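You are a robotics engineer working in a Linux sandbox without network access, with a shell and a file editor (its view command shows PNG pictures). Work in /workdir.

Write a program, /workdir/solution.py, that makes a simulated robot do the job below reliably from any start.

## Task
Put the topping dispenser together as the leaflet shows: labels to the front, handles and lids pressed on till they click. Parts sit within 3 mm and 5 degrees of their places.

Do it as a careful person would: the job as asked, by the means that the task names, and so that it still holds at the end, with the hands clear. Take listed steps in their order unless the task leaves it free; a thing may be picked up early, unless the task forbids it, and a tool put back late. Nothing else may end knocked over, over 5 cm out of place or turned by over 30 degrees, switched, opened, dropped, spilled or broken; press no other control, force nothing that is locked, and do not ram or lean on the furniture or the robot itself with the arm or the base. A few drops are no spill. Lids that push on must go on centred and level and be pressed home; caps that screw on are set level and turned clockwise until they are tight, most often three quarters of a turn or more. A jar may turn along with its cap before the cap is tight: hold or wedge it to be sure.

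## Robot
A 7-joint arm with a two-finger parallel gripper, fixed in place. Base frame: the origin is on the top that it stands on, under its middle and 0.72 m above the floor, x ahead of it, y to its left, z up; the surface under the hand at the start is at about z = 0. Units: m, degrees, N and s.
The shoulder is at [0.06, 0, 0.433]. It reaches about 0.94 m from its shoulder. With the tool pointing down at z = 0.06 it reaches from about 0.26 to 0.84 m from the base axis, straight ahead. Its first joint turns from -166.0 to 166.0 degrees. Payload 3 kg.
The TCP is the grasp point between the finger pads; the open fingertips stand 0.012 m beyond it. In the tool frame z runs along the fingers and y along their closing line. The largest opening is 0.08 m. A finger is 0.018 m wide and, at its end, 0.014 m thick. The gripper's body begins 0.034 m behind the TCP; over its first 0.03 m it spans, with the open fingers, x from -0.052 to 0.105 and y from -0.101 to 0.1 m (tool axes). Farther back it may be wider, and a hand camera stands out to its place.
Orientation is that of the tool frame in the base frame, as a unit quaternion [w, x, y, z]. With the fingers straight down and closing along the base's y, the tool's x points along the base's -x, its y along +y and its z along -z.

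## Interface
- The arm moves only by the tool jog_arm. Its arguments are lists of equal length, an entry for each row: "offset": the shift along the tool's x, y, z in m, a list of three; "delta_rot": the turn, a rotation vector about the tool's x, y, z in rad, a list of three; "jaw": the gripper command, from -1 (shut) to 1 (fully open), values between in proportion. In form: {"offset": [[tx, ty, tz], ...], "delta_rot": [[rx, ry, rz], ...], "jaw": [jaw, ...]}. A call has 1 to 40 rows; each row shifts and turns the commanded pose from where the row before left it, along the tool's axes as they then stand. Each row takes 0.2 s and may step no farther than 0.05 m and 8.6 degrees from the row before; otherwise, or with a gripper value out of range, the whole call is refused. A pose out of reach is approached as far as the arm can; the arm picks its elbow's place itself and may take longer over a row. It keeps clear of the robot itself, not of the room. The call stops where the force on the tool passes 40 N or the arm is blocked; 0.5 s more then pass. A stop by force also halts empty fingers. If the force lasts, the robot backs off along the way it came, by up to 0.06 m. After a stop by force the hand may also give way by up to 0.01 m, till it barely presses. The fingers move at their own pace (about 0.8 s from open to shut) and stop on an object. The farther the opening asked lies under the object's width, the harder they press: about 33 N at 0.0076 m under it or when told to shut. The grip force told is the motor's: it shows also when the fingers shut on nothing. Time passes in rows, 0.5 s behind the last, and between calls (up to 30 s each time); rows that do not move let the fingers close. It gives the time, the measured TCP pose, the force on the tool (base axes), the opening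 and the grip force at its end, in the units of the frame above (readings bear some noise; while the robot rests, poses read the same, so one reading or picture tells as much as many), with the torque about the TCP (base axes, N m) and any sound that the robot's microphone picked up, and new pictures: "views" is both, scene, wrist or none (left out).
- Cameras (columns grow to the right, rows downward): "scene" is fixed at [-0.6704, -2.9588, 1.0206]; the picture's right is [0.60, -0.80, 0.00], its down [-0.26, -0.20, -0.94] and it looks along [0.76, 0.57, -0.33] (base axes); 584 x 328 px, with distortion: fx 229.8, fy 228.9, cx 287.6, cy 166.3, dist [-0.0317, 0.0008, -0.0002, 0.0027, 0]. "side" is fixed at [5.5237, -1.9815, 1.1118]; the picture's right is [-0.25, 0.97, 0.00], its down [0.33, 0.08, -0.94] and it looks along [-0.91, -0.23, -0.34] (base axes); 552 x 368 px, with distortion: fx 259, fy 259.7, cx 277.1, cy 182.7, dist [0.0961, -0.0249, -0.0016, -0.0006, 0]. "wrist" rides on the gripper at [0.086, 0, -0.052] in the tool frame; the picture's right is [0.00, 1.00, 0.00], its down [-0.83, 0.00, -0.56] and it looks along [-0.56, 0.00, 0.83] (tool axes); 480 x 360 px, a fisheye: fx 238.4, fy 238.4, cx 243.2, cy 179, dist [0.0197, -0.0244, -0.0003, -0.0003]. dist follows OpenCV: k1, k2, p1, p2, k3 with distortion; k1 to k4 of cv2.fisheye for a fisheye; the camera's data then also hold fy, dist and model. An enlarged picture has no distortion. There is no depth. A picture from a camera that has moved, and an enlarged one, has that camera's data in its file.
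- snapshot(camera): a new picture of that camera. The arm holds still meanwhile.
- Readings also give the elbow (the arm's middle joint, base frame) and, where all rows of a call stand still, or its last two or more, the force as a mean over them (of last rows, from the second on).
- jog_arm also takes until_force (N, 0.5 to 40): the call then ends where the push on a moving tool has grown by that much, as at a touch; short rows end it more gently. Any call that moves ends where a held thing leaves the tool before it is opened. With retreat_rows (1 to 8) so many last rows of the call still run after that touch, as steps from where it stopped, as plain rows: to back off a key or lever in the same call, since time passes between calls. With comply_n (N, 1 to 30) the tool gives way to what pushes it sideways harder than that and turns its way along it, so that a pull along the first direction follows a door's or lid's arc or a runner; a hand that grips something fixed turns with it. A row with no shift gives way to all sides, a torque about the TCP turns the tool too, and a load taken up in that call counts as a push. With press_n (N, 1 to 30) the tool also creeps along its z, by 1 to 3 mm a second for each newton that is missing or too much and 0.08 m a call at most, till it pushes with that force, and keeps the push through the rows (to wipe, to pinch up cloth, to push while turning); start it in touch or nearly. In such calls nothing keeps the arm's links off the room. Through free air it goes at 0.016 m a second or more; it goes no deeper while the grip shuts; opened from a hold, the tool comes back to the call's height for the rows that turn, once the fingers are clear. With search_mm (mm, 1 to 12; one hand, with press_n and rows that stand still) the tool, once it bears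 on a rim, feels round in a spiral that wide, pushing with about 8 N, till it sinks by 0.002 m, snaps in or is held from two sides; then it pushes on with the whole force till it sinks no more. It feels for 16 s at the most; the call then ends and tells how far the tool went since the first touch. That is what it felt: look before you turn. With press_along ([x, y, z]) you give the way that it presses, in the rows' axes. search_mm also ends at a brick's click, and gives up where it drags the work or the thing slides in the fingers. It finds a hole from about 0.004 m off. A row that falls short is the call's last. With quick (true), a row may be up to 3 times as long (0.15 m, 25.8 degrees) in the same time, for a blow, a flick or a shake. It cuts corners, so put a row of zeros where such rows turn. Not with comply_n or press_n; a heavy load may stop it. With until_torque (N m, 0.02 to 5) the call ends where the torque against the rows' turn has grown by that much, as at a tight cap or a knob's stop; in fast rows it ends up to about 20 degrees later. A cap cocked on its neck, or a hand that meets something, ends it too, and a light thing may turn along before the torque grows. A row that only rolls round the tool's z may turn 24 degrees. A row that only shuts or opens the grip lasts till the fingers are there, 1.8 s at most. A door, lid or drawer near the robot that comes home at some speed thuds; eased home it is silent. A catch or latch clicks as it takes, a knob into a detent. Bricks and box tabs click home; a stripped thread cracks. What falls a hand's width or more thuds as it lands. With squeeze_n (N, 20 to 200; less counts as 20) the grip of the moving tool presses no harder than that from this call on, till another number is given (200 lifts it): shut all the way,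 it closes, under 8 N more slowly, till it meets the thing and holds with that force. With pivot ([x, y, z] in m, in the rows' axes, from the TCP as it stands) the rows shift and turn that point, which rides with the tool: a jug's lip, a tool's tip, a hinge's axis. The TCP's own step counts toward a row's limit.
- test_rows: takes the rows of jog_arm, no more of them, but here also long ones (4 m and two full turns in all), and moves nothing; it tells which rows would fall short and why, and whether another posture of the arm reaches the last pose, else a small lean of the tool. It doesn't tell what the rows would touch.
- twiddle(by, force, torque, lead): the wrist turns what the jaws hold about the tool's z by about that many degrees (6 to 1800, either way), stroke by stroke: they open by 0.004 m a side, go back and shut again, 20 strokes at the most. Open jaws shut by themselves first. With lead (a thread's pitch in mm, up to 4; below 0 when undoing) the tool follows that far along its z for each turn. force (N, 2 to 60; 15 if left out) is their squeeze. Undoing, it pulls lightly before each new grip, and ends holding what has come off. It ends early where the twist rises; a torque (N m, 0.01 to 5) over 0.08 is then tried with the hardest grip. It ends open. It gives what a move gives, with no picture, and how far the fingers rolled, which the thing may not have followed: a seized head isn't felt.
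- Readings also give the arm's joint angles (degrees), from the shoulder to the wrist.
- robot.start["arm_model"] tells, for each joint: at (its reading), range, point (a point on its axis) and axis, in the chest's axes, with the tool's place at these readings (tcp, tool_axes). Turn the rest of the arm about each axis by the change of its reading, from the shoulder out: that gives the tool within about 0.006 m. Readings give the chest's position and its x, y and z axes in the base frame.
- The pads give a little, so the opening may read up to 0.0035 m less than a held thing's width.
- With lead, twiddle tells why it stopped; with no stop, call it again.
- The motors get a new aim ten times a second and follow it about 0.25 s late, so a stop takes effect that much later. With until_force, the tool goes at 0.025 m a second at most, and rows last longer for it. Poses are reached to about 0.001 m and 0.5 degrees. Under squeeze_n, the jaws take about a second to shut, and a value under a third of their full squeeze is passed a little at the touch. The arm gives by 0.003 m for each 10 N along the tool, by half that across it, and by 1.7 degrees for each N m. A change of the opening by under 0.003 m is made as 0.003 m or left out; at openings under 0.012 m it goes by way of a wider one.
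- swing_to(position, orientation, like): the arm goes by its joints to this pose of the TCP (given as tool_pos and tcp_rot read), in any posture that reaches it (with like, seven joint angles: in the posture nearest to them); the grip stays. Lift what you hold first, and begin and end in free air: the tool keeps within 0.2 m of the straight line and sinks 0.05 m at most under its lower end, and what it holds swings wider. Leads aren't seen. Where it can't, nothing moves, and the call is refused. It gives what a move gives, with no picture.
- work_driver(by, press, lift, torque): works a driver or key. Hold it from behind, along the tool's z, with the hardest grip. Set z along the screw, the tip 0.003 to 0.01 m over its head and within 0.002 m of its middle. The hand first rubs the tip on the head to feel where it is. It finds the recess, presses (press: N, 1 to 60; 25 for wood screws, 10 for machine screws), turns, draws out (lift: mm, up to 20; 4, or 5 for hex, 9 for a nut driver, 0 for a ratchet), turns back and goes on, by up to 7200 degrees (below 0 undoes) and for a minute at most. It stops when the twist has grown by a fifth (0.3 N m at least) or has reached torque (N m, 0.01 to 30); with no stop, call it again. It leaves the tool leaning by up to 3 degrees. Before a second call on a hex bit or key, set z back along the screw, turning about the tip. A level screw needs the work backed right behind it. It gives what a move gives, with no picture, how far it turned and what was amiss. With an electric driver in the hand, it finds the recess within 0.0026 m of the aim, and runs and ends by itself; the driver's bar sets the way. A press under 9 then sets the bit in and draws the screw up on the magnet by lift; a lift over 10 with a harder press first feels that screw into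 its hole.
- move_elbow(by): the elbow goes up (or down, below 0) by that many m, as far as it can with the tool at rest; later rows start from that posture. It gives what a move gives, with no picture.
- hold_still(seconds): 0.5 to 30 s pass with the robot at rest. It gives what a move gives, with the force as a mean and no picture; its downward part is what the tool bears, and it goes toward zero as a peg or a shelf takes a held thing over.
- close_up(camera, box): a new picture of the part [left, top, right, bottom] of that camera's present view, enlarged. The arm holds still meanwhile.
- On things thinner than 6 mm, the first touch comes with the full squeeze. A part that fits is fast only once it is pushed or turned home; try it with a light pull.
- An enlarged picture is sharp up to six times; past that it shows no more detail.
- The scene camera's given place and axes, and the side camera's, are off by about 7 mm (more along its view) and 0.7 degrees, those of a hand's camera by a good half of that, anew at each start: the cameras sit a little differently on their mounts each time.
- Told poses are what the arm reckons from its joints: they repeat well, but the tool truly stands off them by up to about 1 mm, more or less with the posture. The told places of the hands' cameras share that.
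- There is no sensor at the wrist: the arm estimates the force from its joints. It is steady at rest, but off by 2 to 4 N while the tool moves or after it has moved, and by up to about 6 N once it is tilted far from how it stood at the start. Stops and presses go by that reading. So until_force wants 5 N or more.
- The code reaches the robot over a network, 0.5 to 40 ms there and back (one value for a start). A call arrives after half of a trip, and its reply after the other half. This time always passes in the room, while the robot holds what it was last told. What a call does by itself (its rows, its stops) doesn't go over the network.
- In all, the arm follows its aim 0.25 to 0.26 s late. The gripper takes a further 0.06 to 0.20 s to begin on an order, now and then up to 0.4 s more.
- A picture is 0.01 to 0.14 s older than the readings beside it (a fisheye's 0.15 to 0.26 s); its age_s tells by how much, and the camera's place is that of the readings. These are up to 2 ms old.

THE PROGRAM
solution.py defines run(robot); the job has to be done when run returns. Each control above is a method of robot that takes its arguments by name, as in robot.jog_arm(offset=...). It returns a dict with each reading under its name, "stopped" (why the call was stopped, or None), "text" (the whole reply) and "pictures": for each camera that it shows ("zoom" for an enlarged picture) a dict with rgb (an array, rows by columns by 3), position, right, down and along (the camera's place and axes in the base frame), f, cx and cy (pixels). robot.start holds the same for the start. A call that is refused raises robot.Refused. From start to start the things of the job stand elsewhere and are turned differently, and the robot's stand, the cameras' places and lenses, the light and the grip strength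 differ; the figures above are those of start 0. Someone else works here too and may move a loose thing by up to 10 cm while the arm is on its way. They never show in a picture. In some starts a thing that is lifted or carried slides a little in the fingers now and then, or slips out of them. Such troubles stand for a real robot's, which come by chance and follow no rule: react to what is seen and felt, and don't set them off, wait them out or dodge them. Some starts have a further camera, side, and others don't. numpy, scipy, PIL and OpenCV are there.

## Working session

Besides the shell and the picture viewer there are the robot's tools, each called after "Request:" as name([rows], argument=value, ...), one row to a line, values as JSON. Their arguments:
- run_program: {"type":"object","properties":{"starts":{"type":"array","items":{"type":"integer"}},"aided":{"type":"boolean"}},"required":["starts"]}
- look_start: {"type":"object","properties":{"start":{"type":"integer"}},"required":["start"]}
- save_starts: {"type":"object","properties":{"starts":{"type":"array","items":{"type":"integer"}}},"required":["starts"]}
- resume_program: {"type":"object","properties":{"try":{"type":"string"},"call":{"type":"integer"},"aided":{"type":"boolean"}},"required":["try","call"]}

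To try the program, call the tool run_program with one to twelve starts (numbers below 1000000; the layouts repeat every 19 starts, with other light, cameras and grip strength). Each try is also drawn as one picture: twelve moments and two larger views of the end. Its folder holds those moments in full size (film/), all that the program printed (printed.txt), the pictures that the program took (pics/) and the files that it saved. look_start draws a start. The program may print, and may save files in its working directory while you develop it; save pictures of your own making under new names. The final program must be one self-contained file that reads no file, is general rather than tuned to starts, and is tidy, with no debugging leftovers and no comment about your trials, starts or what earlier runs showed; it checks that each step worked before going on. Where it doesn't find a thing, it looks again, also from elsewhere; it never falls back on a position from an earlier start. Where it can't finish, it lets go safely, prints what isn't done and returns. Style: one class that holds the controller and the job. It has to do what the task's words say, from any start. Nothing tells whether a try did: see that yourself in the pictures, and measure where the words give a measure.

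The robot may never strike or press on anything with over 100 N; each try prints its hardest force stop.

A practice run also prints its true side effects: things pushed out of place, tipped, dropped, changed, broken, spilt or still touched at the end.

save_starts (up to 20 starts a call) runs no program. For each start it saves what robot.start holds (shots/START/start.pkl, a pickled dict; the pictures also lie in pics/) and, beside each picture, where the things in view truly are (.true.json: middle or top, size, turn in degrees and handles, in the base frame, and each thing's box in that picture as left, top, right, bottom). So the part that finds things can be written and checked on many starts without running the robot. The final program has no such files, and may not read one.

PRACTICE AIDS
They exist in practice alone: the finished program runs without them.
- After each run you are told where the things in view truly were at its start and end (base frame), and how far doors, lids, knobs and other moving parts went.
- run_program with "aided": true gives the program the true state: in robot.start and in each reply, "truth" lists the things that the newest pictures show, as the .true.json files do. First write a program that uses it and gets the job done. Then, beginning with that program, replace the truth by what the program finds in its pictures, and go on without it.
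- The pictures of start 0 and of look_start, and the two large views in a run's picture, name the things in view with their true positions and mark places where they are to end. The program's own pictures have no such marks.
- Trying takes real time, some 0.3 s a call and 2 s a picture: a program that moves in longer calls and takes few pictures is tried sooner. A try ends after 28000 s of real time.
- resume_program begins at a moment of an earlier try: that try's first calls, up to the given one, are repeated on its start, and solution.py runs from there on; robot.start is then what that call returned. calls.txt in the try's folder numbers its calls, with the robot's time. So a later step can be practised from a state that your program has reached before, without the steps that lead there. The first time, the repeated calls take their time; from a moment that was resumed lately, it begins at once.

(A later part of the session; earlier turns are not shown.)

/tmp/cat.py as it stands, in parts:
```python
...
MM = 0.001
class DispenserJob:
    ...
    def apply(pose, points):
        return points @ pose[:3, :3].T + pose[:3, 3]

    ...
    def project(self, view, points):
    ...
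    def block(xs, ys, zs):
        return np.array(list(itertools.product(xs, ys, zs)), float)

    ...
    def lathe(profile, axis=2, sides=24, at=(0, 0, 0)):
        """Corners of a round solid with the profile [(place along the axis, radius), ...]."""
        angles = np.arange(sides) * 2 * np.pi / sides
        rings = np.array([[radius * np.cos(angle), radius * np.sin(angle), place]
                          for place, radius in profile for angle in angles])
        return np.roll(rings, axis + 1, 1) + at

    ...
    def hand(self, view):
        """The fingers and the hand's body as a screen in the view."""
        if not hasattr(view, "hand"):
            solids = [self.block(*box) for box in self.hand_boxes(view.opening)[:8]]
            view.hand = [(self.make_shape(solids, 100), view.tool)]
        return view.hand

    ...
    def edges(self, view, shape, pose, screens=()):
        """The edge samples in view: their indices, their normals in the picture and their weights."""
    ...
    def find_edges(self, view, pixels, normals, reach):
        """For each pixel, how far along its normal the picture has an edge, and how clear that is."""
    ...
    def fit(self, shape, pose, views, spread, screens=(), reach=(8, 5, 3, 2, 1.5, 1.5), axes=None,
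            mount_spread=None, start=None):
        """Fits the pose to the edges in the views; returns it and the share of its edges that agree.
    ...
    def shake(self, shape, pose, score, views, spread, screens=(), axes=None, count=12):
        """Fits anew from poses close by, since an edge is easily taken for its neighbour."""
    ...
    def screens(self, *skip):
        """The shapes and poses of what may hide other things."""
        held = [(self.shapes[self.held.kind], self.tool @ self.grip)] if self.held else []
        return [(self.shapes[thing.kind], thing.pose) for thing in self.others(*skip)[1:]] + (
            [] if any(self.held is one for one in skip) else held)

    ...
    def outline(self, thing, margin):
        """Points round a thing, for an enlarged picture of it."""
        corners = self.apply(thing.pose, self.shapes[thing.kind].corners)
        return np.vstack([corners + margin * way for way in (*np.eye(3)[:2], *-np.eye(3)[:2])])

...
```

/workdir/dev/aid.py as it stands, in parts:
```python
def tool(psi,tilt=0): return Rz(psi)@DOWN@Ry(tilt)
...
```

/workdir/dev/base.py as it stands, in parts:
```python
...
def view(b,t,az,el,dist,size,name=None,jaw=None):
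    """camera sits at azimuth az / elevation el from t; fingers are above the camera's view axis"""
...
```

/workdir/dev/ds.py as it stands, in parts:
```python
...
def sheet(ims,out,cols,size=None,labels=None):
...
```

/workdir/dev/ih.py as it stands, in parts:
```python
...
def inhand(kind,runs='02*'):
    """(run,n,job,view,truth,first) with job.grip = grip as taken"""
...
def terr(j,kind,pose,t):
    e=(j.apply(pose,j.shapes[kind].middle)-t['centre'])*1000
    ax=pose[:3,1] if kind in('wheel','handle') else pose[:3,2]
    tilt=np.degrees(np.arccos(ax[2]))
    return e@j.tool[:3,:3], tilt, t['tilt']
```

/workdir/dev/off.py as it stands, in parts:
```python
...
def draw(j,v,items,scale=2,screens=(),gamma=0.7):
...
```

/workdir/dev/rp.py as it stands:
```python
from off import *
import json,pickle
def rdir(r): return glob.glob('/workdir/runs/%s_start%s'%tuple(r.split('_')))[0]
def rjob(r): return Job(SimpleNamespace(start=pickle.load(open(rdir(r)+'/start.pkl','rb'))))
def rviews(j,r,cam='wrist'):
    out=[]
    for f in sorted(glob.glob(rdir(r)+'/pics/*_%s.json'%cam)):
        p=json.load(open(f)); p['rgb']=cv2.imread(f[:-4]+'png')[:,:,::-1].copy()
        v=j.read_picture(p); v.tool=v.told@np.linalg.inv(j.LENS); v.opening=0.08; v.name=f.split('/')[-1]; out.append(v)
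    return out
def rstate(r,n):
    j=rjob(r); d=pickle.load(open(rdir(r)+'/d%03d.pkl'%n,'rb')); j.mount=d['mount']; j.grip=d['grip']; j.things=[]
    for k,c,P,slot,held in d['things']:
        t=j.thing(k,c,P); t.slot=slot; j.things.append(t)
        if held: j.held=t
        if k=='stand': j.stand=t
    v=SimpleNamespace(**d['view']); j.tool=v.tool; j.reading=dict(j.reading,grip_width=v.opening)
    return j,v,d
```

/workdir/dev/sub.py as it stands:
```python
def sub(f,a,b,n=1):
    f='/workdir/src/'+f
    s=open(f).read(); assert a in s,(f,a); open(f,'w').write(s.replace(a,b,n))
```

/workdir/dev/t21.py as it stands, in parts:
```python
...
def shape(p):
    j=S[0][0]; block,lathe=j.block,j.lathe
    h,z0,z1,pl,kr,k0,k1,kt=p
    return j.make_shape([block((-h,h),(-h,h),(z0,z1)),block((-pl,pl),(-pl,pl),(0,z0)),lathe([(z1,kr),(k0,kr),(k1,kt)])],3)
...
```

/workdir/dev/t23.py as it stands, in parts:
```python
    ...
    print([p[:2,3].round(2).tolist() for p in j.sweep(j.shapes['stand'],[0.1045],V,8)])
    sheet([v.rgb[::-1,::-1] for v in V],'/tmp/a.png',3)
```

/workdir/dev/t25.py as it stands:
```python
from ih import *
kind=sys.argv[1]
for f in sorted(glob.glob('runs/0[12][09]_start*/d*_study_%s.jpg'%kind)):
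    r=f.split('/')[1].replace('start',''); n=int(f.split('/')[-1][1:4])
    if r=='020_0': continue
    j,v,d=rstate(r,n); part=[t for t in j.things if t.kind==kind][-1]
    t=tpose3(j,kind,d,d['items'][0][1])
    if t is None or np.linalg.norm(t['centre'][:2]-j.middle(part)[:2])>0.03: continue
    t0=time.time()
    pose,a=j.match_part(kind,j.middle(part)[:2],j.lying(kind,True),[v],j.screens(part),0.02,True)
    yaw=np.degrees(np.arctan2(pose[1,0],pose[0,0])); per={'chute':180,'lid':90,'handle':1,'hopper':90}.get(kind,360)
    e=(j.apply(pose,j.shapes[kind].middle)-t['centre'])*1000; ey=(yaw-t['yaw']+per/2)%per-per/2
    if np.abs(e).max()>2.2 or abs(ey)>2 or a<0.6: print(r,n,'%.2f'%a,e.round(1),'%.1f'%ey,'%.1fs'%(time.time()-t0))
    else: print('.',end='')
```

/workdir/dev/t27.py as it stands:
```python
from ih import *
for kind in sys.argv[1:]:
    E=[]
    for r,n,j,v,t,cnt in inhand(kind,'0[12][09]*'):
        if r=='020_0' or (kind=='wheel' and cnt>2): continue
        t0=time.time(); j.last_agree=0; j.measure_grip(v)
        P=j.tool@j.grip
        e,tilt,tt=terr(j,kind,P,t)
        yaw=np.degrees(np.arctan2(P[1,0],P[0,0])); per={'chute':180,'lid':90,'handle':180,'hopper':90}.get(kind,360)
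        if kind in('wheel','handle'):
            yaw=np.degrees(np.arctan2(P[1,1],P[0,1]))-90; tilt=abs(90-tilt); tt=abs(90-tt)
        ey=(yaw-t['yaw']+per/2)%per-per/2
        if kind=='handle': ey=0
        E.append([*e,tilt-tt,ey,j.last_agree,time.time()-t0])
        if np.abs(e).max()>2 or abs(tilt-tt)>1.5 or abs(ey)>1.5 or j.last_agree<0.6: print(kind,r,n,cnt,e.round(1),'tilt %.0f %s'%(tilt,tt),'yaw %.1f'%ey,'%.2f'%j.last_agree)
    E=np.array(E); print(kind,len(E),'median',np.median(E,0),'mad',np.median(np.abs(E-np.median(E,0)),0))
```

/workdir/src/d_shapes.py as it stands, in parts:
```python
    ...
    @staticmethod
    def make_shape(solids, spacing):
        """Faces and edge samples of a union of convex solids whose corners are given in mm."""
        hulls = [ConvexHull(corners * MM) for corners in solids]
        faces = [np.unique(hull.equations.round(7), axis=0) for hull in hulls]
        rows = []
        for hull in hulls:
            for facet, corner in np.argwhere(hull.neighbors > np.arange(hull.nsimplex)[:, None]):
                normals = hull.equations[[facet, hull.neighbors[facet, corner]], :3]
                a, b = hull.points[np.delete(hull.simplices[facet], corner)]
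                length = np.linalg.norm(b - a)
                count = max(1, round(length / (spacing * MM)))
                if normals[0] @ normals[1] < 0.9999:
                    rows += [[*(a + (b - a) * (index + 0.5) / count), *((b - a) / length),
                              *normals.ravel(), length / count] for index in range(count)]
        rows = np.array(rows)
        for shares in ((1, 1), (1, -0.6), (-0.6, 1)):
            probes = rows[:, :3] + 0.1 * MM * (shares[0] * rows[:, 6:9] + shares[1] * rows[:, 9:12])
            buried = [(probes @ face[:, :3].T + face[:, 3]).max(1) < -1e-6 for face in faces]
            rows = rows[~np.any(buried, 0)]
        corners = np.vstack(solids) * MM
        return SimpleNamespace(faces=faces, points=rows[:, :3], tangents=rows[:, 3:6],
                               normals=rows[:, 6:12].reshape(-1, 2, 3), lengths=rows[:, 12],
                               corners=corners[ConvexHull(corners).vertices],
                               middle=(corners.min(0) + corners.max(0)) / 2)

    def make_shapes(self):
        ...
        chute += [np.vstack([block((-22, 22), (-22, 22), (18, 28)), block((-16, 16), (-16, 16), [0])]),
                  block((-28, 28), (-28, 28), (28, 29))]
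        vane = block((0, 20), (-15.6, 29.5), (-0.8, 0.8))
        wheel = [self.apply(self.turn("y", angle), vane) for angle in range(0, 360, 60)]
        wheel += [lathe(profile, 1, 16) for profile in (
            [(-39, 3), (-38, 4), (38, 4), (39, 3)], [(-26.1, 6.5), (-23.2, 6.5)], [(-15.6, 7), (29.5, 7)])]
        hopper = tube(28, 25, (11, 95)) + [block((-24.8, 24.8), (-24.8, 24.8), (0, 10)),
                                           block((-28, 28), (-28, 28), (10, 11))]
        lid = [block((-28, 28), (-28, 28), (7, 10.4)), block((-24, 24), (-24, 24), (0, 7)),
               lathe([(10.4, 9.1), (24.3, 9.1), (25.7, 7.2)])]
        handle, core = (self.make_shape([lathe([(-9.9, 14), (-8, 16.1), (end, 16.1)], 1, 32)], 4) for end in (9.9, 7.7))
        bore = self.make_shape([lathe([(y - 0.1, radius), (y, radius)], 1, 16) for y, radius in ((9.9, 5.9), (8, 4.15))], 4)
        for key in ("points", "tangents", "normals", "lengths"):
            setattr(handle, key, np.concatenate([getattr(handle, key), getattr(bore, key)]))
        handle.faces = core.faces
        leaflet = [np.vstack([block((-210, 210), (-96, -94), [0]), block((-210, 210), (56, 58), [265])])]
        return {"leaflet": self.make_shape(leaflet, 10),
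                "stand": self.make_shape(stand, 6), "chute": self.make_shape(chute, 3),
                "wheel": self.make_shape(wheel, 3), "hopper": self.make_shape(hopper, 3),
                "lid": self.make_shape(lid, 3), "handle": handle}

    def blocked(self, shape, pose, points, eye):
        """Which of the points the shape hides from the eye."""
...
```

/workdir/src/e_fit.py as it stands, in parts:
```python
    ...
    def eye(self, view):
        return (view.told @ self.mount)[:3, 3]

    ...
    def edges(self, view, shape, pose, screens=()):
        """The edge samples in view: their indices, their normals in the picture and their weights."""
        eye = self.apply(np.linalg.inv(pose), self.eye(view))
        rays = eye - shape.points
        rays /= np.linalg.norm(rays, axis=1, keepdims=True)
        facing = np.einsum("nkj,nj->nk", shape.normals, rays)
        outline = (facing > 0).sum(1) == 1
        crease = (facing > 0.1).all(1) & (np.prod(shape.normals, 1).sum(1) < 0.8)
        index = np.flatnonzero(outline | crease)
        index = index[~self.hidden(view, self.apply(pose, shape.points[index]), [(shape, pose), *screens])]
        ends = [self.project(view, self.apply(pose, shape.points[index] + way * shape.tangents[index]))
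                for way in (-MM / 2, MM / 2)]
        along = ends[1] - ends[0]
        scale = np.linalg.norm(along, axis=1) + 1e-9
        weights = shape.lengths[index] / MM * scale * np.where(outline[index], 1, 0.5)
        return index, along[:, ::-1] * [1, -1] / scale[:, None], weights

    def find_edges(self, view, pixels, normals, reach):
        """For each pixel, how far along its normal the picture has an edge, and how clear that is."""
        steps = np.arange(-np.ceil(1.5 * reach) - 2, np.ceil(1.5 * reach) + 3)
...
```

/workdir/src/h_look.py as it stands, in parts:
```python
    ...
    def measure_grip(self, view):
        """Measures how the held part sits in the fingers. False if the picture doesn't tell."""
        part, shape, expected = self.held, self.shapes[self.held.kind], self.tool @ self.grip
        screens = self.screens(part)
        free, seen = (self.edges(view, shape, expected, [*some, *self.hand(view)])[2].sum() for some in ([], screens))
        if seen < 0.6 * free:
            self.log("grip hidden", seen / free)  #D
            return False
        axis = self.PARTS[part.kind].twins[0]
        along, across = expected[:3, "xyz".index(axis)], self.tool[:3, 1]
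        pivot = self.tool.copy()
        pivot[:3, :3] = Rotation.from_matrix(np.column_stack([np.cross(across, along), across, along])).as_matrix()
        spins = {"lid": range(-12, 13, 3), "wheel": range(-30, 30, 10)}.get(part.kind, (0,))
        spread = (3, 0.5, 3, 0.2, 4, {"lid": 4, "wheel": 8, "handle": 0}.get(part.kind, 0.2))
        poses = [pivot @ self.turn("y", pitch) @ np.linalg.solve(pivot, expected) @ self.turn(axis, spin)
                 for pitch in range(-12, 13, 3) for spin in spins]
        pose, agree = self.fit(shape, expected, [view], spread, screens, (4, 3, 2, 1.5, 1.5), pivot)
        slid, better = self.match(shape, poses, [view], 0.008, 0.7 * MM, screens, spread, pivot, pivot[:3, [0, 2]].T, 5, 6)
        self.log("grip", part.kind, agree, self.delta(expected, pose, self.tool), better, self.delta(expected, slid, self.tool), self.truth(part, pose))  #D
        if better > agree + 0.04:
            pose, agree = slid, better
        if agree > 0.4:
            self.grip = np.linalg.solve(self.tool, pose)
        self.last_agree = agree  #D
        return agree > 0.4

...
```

```bash
cd /workdir && cat > dev/t28.py <<'E'
from ih import *
ims=[]
want=[a.split(':') for a in sys.argv[2:]]
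kind=sys.argv[1]
for r,n,j,v,t,cnt in inhand(kind,'0[12][09]*'):
    if [r,str(n)] not in want: continue
    P=j.tool@j.grip; sh=j.shapes[kind]
    p,a=j.fit(sh,P,[v],(2,0.5,2,0.01,0.01,2),j.screens(j.held),(4,3,2,1.5,1.5))
    print(r,n,a,terr(j,kind,p,t), j.edges(v,sh,p,j.hand(v))[2].sum())
    ims.append(draw(j,v,[(sh,p)],3,j.screens(j.held),0.5))
sheet(ims,'/tmp/a.png',2,900)
E
python3 dev/t28.py lid 020_9:71 020_9:97 020_13:75 020_9:90
```

```text
020_13 75 0.6967297318676101 (array([-0.69, -0.15,  1.19]), np.float64(0.34895522268316836), 0) 1045.0443598436934
020_9 71 0.4240328749337784 (array([ 1.03, -0.76,  0.38]), np.float64(0.32209064733385034), 0) 1072.4013870190602
020_9 90 0.3557824506070348 (array([-0.78, -0.78,  0.45]), np.float64(0.2601886521021121), 0) 956.8942009299561
020_9 97 0.5040125658103375 (array([0.16, 0.54, 0.81]), np.float64(0.2992690906779109), 0) 1068.8691289685605
```

View /tmp/a.png

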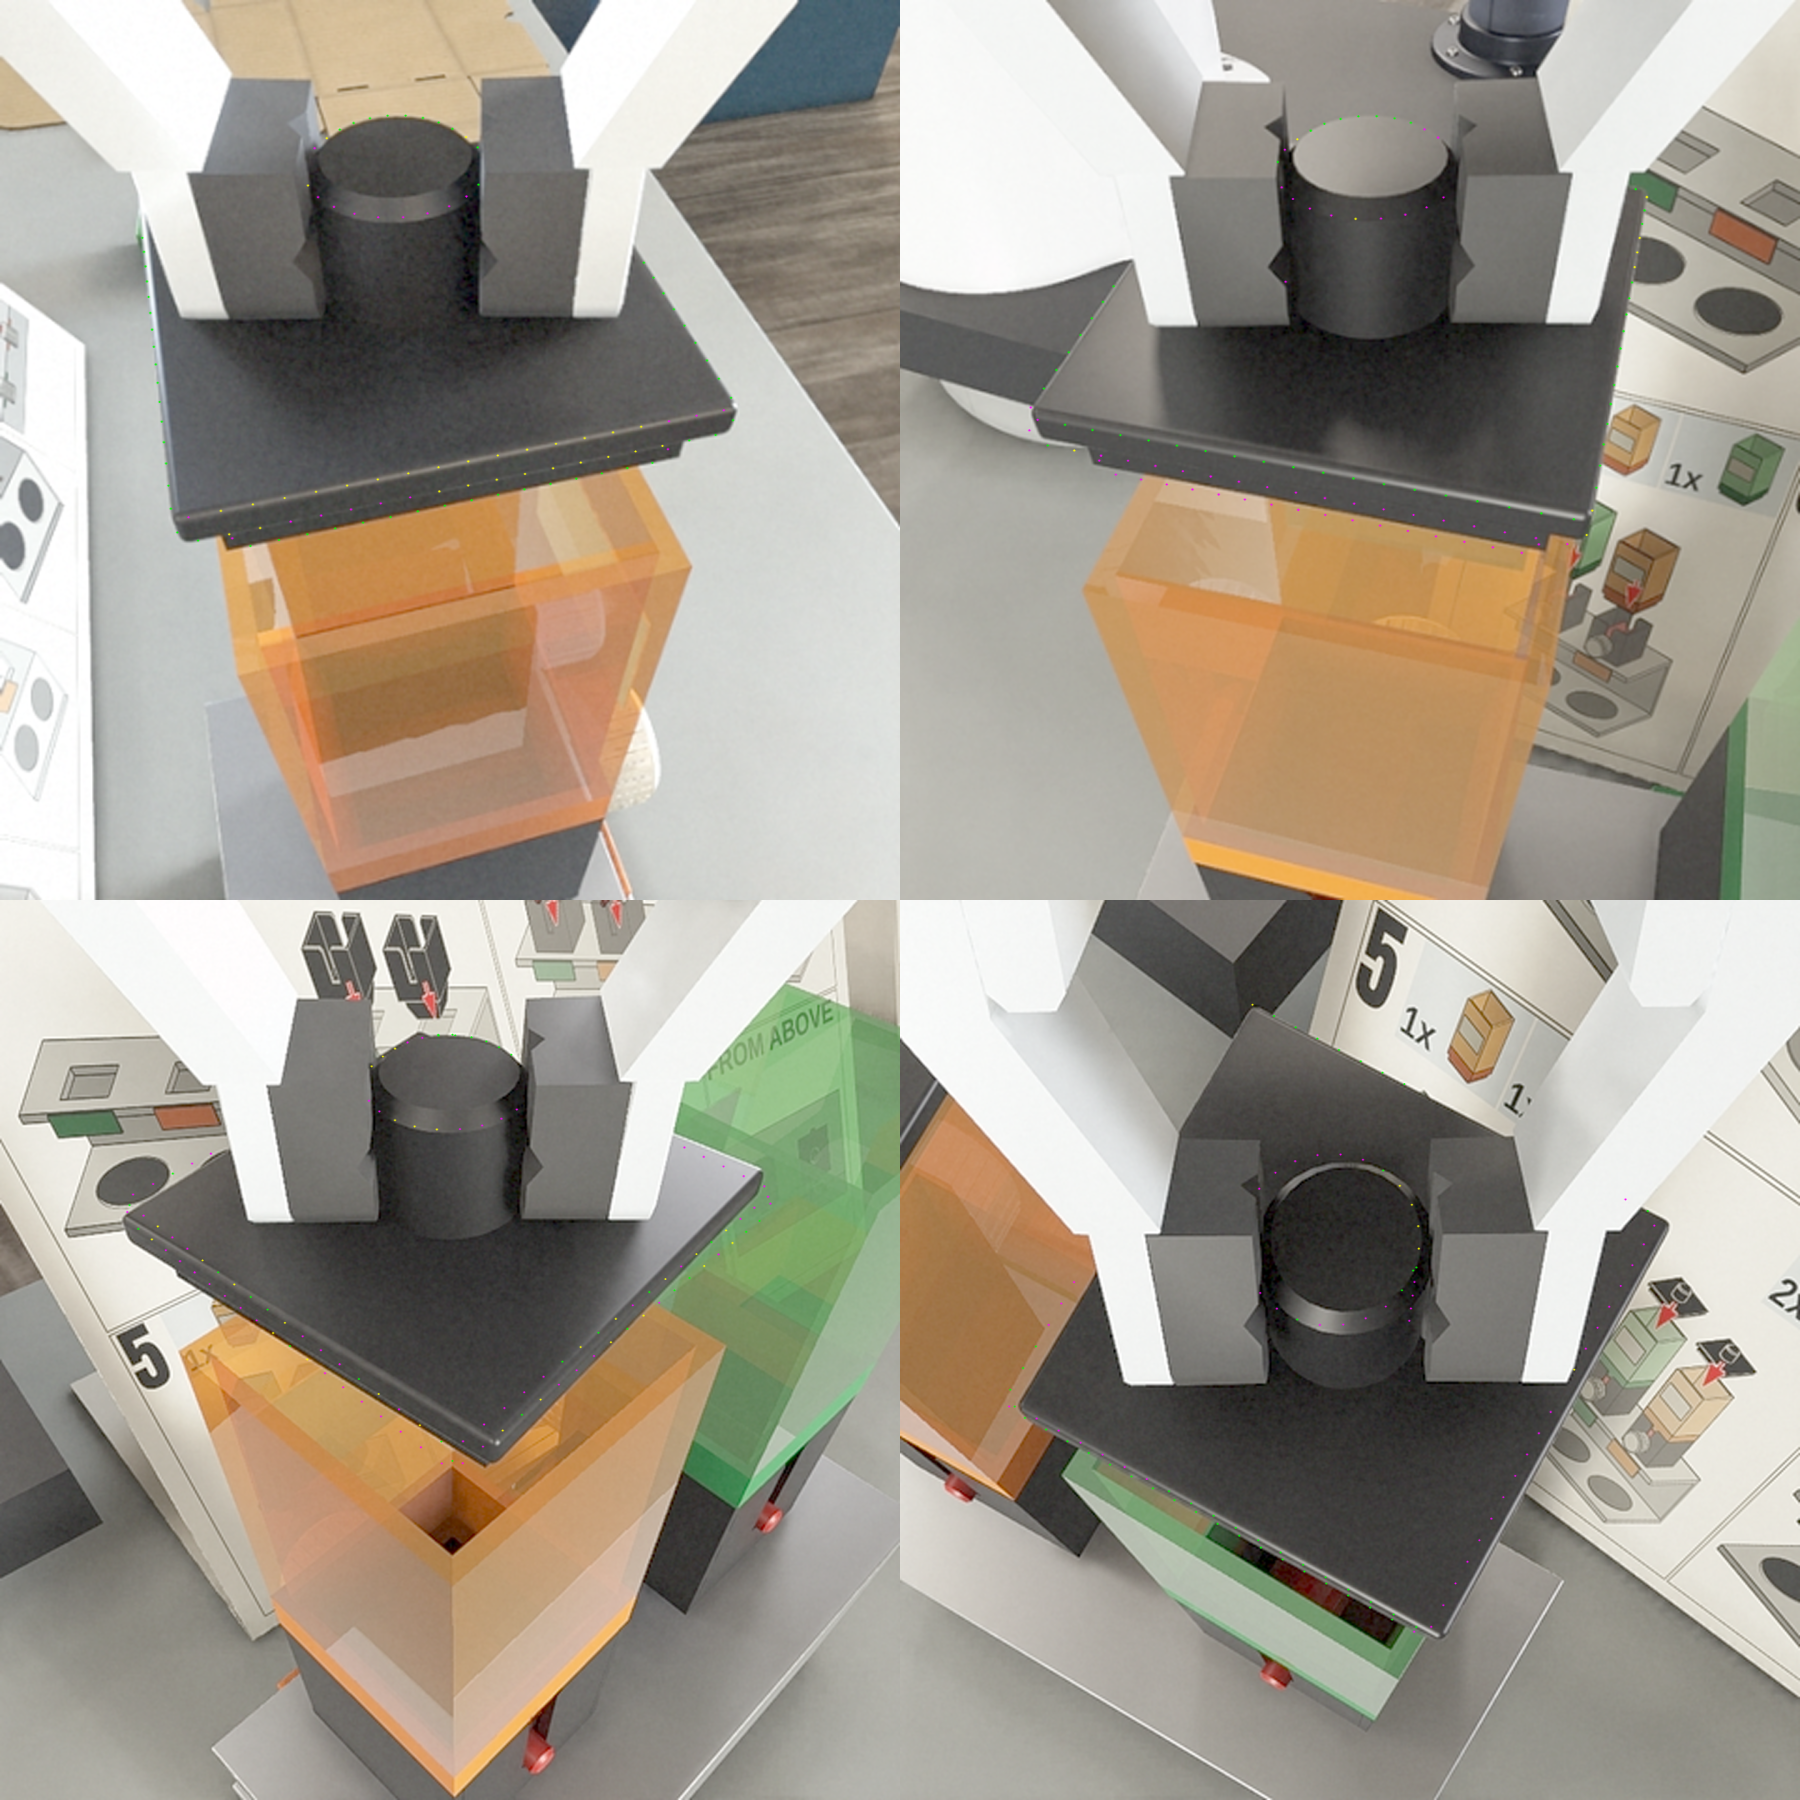

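```bash
cd /workdir && python3 - <<'E'
import sys; sys.path.insert(0,'dev')
from sub import sub
sub('e_fit.py','''(np.prod(shape.normals, 1).sum(1) < 0.8)''','''(np.prod(shape.normals, 1).sum(1) < 0.85)''')
sub('e_fit.py','''        weights = shape.lengths[index] / MM * scale * np.where(outline[index], 1, 0.5)
''','''        weights = shape.lengths[index] / MM * scale * np.where(outline[index], 1, 0.5)
        if shape.inner < 1:
            beside = shape.points[index] + 0.4 * MM * shape.normals[index].sum(1)
            weights[self.blocked(shape, np.eye(4), 3 * beside - 2 * eye, eye)] *= shape.inner
''')
sub('d_shapes.py','''    def make_shape(solids, spacing):
        """Faces and edge samples of a union of convex solids whose corners are given in mm."""''','''    def make_shape(solids, spacing, inner=1.0):
        """Faces and edge samples of a union of convex solids whose corners are given in mm.

        inner is the trust in those edges that are seen against the shape itself.
        """''')
sub('d_shapes.py','''corners=corners[ConvexHull(corners).vertices],''','''corners=corners[ConvexHull(corners).vertices], inner=inner,''')
sub('d_shapes.py','''"lid": self.make_shape(lid, 3)''','''"lid": self.make_shape(lid, 3, 0.25)''')
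E
export OMP_NUM_THREADS=1 OPENBLAS_NUM_THREADS=1; python3 dev/t27.py lid; cat dev/t21.py
```

```text
lid 020_9 72 2 [ 4.3  0.8 -6.5] tilt 23 11 yaw 2.7 0.66
lid 020_9 73 3 [ 4.5  0.2 -6.4] tilt 23 11 yaw 2.4 0.65
lid 020_9 87 6 [-4.2 -0.7 -0.6] tilt 2 4 yaw 0.3 0.71
lid 020_9 97 1 [ 4.   0.1 -3.4] tilt 7 0 yaw 0.6 0.64
lid 020_9 98 2 [1.9 0.3 2.9] tilt 6 1 yaw 0.4 0.78
lid 37 median [-0.7  -0.03  0.77  0.24  0.21  0.83  0.93] mad [0.42 0.42 0.45 0.27 0.27 0.03 0.02]
from rp import *
from scipy.optimize import minimize
S=[]
for r,ns in (('019_10',(7,8,50,51,52,53,54,55,56,57)),('019_12',(7,9)),('019_13',(7,8)),('019_9',(7,8))):
    for n in ns:
        j,v,d=rstate(r,n); k,P=d['items'][0]
        if k!='lid': continue
        if n==56: P=v.tool@rstate(r,55)[1].tool.__array__().__class__.__call__ if 0 else v.tool@np.linalg.solve(rstate(r,55)[1].tool,rstate(r,55)[2]['items'][0][1])
        if n==57: P=v.tool@np.linalg.solve(rstate(r,55)[1].tool,rstate(r,55)[2]['items'][0][1])
        S.append((j,v,P,n))
def shape(p):
    j=S[0][0]; block,lathe=j.block,j.lathe
    h,z0,z1,pl,kr,k0,k1,kt=p
    return j.make_shape([block((-h,h),(-h,h),(z0,z1)),block((-pl,pl),(-pl,pl),(0,z0)),lathe([(z1,kr),(k0,kr),(k1,kt)])],3)
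def score(p,pr=False):
    sh=shape(p); out=[]
    for i,(j,v,P,n) in enumerate(S):
        Q,a=j.fit(sh,P,[v],(2,2,1,.3,.3,2),(),(4,2,1.5,1.5)); out.append(a)
    if pr: print(np.array(out))
    return np.mean(out)
p=np.array([28,7.2,9.8,24.8,9,23.8,25.7,7.1]); best=score(p,True)
for step in (0.6,0.3,0.3,0.15):
    for k in range(len(p)):
        for s in (1,-1):
            while True:
                q=p.copy(); q[k]+=s*step; a=score(q)
                if a>best+1e-4: p,best=q,a
                else: break
    print(p,best)
score(p,True)
```

```bash
cd /workdir && cat > dev/t29.py <<'E'
from ih import *
S=[]
for r,n,j,v,t,cnt in inhand('lid','0[12][09]*'):
    if r=='020_0' or (r=='020_9' and 84<=n<=92) or cnt>2: continue
    S.append((j,v,j.tool@j.grip,t,r,n))
print(len(S))
def shape(p):
    j=S[0][0]; block,lathe=j.block,j.lathe
    h,z0,z1,b,pl,pl0,kr,k0,k1,kt=p
    plate=np.vstack([block((-h,h),(-h,h),(z0+b,z1-b)),block((b-h,h-b),(b-h,h-b),(z0,z1))])
    plug=np.vstack([block((-pl,pl),(-pl,pl),[z0]),block((-pl0,pl0),(-pl0,pl0),[0])])
    return j.make_shape([plate,plug,lathe([(z1,kr),(k0,kr),(k1,kt)])],3,0.25)
def score(p,pr=False):
    sh=shape(p); out=[];E=[]
    for i,(j,v,P,t,r,n) in enumerate(S):
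        Q,a=j.fit(sh,P,[v],(2,0.5,2,.05,.05,2),(),(5,3,2,1.5,1.5),j.tool); out.append(a); E.append(terr(j,'lid',Q,t)[0])
    if pr: print(np.array(out),np.mean(E,0),np.std(E,0))
    return np.mean(out)
p=np.array([28,7,10.4,0.5,24,24,9.1,24.3,25.7,7.2]); best=score(p,True)
for step in (0.5,0.25,0.25):
    for k in range(len(p)):
        for s in (1,-1):
            while True:
                q=p.copy(); q[k]+=s*step
                if q[3]<0.05: break
                a=score(q)
                if a>best+1e-3: p,best=q,a
                else: break
    print(p,best,flush=True)
score(p,True)
E
export OMP_NUM_THREADS=1 OPENBLAS_NUM_THREADS=1; time python3 dev/t29.py
```

```text
22
[0.73 0.71 0.69 0.77 0.64 0.54 0.77 0.78 0.64 0.71 0.7  0.66 0.62 0.59 0.81 0.78 0.5  0.7  0.69 0.71 0.51 0.48] [-0.67  0.1   0.68] [0.93 0.57 0.78]
[28.5  7.  10.4  0.5 24.5 24.   9.6 24.3 25.7  7.2] 0.7419096597442746
[28.5   6.75 10.4   0.5  24.5  24.    9.6  24.3  25.7   7.2 ] 0.7449632950874819
[28.5   6.75 10.4   0.5  24.5  24.    9.6  24.3  25.7   7.2 ] 0.7449632950874819
[0.78 0.76 0.74 0.73 0.77 0.76 0.73 0.73 0.51 0.59 0.75 0.74 0.82 0.82 0.82 0.78 0.73 0.78 0.81 0.79 0.72 0.73] [-1.2   0.02  1.24] [0.5  0.62 0.56]
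real	0m20.766s
user	0m20.609s
sys	0m0.132s
```

```bash
cd /workdir && python3 - <<'E'
s=open('dev/t29.py').read()
s=s.replace("return np.mean(out)","return np.mean(out)-0.08*np.linalg.norm(np.mean(E,0))-0.05*np.linalg.norm(np.std(E,0))")
s=s.replace("(5,3,2,1.5,1.5),j.tool); out","(5,3,2,1.5,1.5),j.tool); Q,a=j.shake(sh,Q,a,[v],(2,0.5,2,.05,.05,2),(),j.tool,3); out")
s=s.replace("p=np.array([28,7,10.4,0.5,24,24,9.1,24.3,25.7,7.2])","p=np.array(eval(sys.argv[1]),float)").replace("(0.5,0.25,0.25)","(0.4,0.2,0.2,0.1)")
open('dev/t29.py','w').write(s)
E
export OMP_NUM_THREADS=1 OPENBLAS_NUM_THREADS=1; python3 dev/t29.py "[27.8,6.5,10,0.6,24.6,24,9,24.3,25.7,7.2]" > /tmp/h.txt & time python3 dev/t29.py "[27.8,7,10.4,0.2,24,24,9.1,24.3,25.7,7.2]"; wait; cat /tmp/h.txt
```

```text
22
[0.81 0.77 0.75 0.78 0.66 0.66 0.81 0.8  0.82 0.81 0.81 0.8  0.65 0.66 0.85 0.84 0.5  0.57 0.77 0.77 0.51 0.82] [-0.34  0.2   0.44] [0.75 0.68 0.71]
[27.8  6.2 10.4  0.2 24.4 24.   9.5 24.3 25.3  7.2] 0.705199790311799
[27.8  6.2 10.2  0.2 24.4 24.   9.3 24.1 25.1  7.2] 0.7427073662444538
[27.8  6.4 10.2  0.2 24.4 24.   9.3 23.9 25.1  7.2] 0.7564311710839944
[27.8  6.3 10.2  0.2 24.4 24.   9.3 23.9 25.1  7.2] 0.7576620574013283
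[0.88 0.85 0.83 0.84 0.79 0.77 0.81 0.79 0.88 0.87 0.83 0.83 0.84 0.66 0.87 0.87 0.74 0.81 0.87 0.86 0.81 0.83] [-0.02  0.05  0.07] [0.69 0.75 0.62]
22
[0.72 0.69 0.72 0.66 0.6  0.6  0.7  0.7  0.79 0.61 0.66 0.66 0.69 0.63 0.79 0.75 0.5  0.56 0.69 0.69 0.76 0.71] [-0.32  0.11  0.1 ] [1.47 0.65 1.02]
[28.2  6.5 10.   0.2 24.6 24.   9.  24.7 25.7  7.2] 0.6261944716257543
[28.   6.5  9.8  0.2 24.6 24.   9.  24.7 25.5  7.4] 0.6837793458284642
[28.   6.5  9.8  0.2 24.6 24.   8.8 24.7 25.3  7.4] 0.6883970355978953
[28.   6.4  9.8  0.2 24.6 24.1  8.5 24.7 25.3  7.4] 0.706304133197863
[0.85 0.83 0.74 0.77 0.72 0.74 0.79 0.77 0.79 0.83 0.82 0.82 0.79 0.79 0.86 0.83 0.7  0.76 0.83 0.81 0.81 0.82] [-0.26 -0.03  0.23] [0.76 0.67 0.65]
real	1m21.156s
user	1m20.402s
sys	0m0.152s
```

```bash
cd /workdir && python3 - <<'E'
import sys; sys.path.insert(0,'dev')
from sub import sub
sub('d_shapes.py','''        lid = [block((-28, 28), (-28, 28), (7, 10.4)), block((-24, 24), (-24, 24), (0, 7)),
               lathe([(10.4, 9.1), (24.3, 9.1), (25.7, 7.2)])]''','''        lid = [block((-27.75, 27.75), (-27.75, 27.75), (6.4, 10.1)), block((-24.1, 24.1), (-24.1, 24.1), (0, 6.4)),
               lathe([(10.1, 9.2), (23.9, 9.2), (25.3, 7.2)])]''')
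E
export OMP_NUM_THREADS=1 OPENBLAS_NUM_THREADS=1; python3 dev/t25.py lid > /tmp/h.txt & python3 dev/t27.py lid; wait; cat /tmp/h.txt
```

```text
lid 020_9 71 1 [ 3.2 -0.2 -4.2] tilt 12 0 yaw 1.8 0.64
lid 020_9 72 2 [ 4.4  0.6 -6.5] tilt 23 11 yaw 3.0 0.67
lid 020_9 73 3 [ 4.8  0.  -6.6] tilt 23 11 yaw 2.4 0.65
lid 020_9 87 6 [-3.6 -0.6 -1.2] tilt 2 4 yaw 0.3 0.73
lid 020_9 97 1 [ 4.5 -0.  -3.7] tilt 7 0 yaw 0.5 0.65
lid 020_9 98 2 [3.1 0.3 1.8] tilt 5 1 yaw 0.3 0.76
lid 37 median [-0.21 -0.04  0.18  0.35  0.23  0.85  0.85] mad [0.53 0.44 0.54 0.41 0.25 0.02 0.03]
..........................
```

```bash
cd /workdir && cat > dev/t28.py <<'E'
from ih import *
ims=[]
want=[a.split(':') for a in sys.argv[2:]]
kind=sys.argv[1]
for r,n,j,v,t,cnt in inhand(kind,'0[12][09]*'):
    if [r,str(n)] not in want: continue
    P=j.tool@j.grip; sh=j.shapes[kind]; sp=(2,0.5,2,0.01,0.01,2)
    p,a=j.fit(sh,P,[v],sp,j.screens(j.held),(4,3,2,1.5,1.5),j.tool)
    print(r,n,a,terr(j,kind,P,t),terr(j,kind,p,t))
    p,a=j.shake(sh,p,a,[v],sp,j.screens(j.held),j.tool,20)
    print('   ',a,terr(j,kind,p,t), err(j,np.eye(4),j.mount))
    im=np.ascontiguousarray(draw(j,v,[],3,(),0.5)[::-1,::-1])
    idx,nn,w=j.edges(v,sh,p,j.hand(v)); px=j.project(v,j.apply(p,sh.points[idx])); m,c=j.find_edges(v,px,nn,2)
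    for q,mm,cc,ww in zip(px,m,c,w): cv2.circle(im,tuple(int(x) for x in (q+.5)*3),int(1+ww/3),(0,255,0) if abs(mm)<1 and cc>.3 else (255,0,255),-1)
    ims.append(im[::-1,::-1])
sheet(ims,'/tmp/a.png',2,700)
E
python3 dev/t28.py lid 020_9:71 020_9:97 020_9:72 020_9:98
```

```text
020_9 71 0.5799601867861089 (array([0.7 , 0.27, 0.78]), np.float64(0.3222554514004922), 0) (array([-0.41, -0.29,  0.97]), np.float64(0.32285065712995653), 0)
    0.7089204303075824 (array([ 0.93, -1.  , -0.29]), np.float64(0.32245847943334877), 0) [ 0.09 -4.8  -0.12  0.29  0.43  0.34]
020_9 72 0.17886015591787116 (array([0.3 , 0.77, 0.74]), np.float64(11.04557538725291), 11) (array([0.82, 0.59, 0.32]), np.float64(11.04432373626536), 11)
    0.7855368044744273 (array([ 0.15, -0.94, -0.21]), np.float64(11.045329985445544), 11) [ 0.09 -4.8  -0.12  0.29  0.43  0.34]
020_9 97 0.5013679729525513 (array([0.27, 0.41, 0.96]), np.float64(0.2992555764002477), 0) (array([0.92, 0.57, 0.22]), np.float64(0.3097669543941954), 0)
    0.5243132280867001 (array([-1.79,  0.88,  1.06]), np.float64(0.19143483523037352), 0) [ 0.09 -4.8  -0.12  0.29  0.43  0.34]
020_9 98 0.48611838287371467 (array([-0.19,  0.57,  0.71]), np.float64(0.7346356885551125), 1) (array([0.52, 0.25, 0.26]), np.float64(1.0523189271089657), 1)
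    0.8529660663855715 (array([ 0.96, -0.76,  1.06]), np.float64(0.7421321176534966), 1) [ 0.09 -4.8  -0.12  0.29  0.43  0.34]
```

View /tmp/a.png

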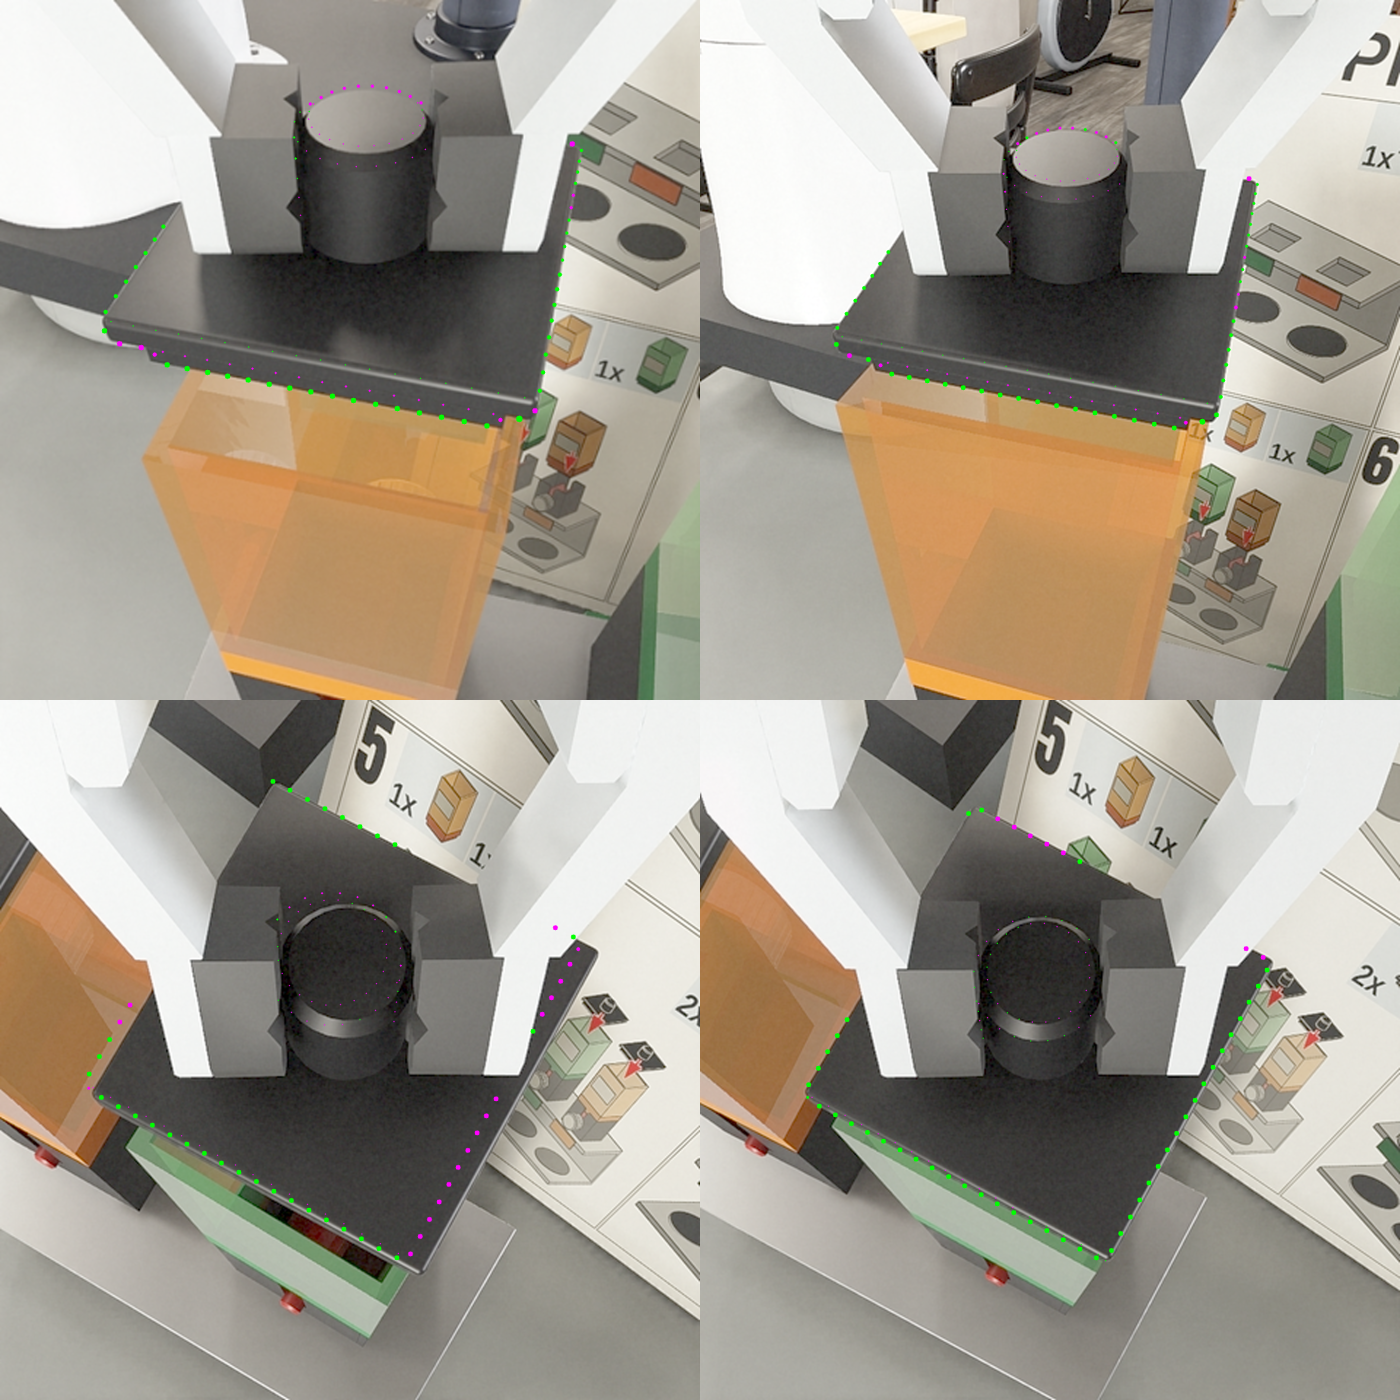

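```bash
cd /workdir && python3 - <<'E'
import sys; sys.path.insert(0,'dev')
from sub import sub
sub('h_look.py','''spread = (3, 0.5, 3, 0.2, 4,''','''spread = (3, 1, 3, 0.2, 4,''')
sub('h_look.py','''pivot, pivot[:3, [0, 2]].T, 5, 6)''','''pivot, view.told[:3, :2].T, 5, 6)''')
E
export OMP_NUM_THREADS=1 OPENBLAS_NUM_THREADS=1; python3 dev/t27.py handle chute hopper > /tmp/h.txt & python3 dev/t27.py lid wheel; wait; cat /tmp/h.txt
```

```text
lid 37 median [-0.11 -0.44  0.26  0.12  0.2   0.84  1.  ] mad [0.43 0.52 0.47 0.49 0.26 0.02 0.02]
wheel 020_1 23 1 [ 1.1 -1.   0. ] tilt 7 7 yaw -1.8 0.79
wheel 020_1 39 1 [ 0.2 -1.  -0.2] tilt 2 3 yaw -0.4 0.55
wheel 020_1 40 2 [ 0.1 -1.  -0. ] tilt 1 2 yaw -0.2 0.52
wheel 020_1 57 1 [ 0.8 -0.8 -0.7] tilt 8 9 yaw -3.0 0.55
wheel 020_1 58 2 [ 0.5 -0.5 -0.3] tilt 0 2 yaw -0.2 0.53
wheel 020_1 68 2 [ 0.9 -1.1  0.2] tilt 0 1 yaw -2.3 0.78
wheel 020_1 75 1 [ 0.6 -1.2  0.1] tilt 2 3 yaw -8.9 0.78
wheel 020_1 76 2 [-0.2 -0.7 -0.1] tilt 1 1 yaw -2.9 0.78
wheel 020_1 83 1 [ 0.7 -0.9 -0.2] tilt 2 3 yaw -9.0 0.78
wheel 020_1 84 2 [ 1.2 -0.7 -0.4] tilt 1 1 yaw -3.1 0.78
wheel 020_1 91 1 [ 1.2 -0.8 -0.2] tilt 0 0 yaw -1.5 0.77
wheel 020_1 92 2 [ 0.7 -1.1  0. ] tilt 0 0 yaw -2.1 0.78
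wheel 020_1 100 2 [ 0.2 -0.9  0.2] tilt 1 1 yaw 2.7 0.76
wheel 020_2 37 1 [ 0.7 -0.6  0.1] tilt 2 0 yaw 0.1 0.61
wheel 020_3 31 1 [14.1  0.5  2.8] tilt 1 0 yaw 180.0 0.65
wheel 020_6 44 1 [0.6 0.1 0.7] tilt 1 0 yaw 87.1 0.80
wheel 020_6 45 2 [ 0.6 -0.4 -0.3] tilt 0 1 yaw -69.7 0.78
wheel 020_6 54 1 [ 1.7 -0.2  0.3] tilt 4 4 yaw 177.3 0.78
wheel 020_6 55 2 [ 0.6 -0.3  0.5] tilt 1 1 yaw -180.0 0.77
wheel 020_6 62 1 [ 1.2 -0.5 -0.4] tilt 1 0 yaw -179.2 0.70
wheel 020_6 63 2 [ 0.8 -0.1  0.2] tilt 1 0 yaw -179.8 0.70
wheel 020_6 67 1 [ 1.1 -0.5 -0. ] tilt 2 0 yaw 0.0 0.58
wheel 020_7 54 2 [-0. -0.  0.] tilt 13 12 yaw -6.5 0.68
wheel 020_7 62 2 [ 0.9 -0.4 -0.6] tilt 10 10 yaw -4.9 0.74
wheel 73 median [ 0.71 -0.37  0.17  0.23 -0.12  0.71  0.84] mad [0.32 0.46 0.35 0.37 0.47 0.06 0.03]
handle 020_3 54 2 [1.7 1.  1.5] tilt 1 0 yaw 0.0 0.00
handle 020_6 96 1 [ 0.9 -0.5  0.6] tilt 3 3 yaw 0.0 0.60
handle 020_6 102 1 [ 1.8 -0.7 -0.1] tilt 3 3 yaw 0.0 0.55
handle 020_9 41 2 [ 0.2 -0.6  1.1] tilt 1 0 yaw 0.0 0.00
handle 60 median [0.81 0.05 0.34 0.11 0.   0.77 0.32] mad [0.4  0.35 0.39 0.33 0.   0.06 0.02]
chute 66 median [-0.07 -0.06  0.39  0.22  0.11  0.82  0.58] mad [0.42 0.46 0.27 0.1  0.18 0.03 0.02]
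hopper 26 median [-0.12  0.21  0.45  0.21  0.06  0.82  0.55] mad [0.32 0.45 0.28 0.12 0.14 0.05 0.02]
```

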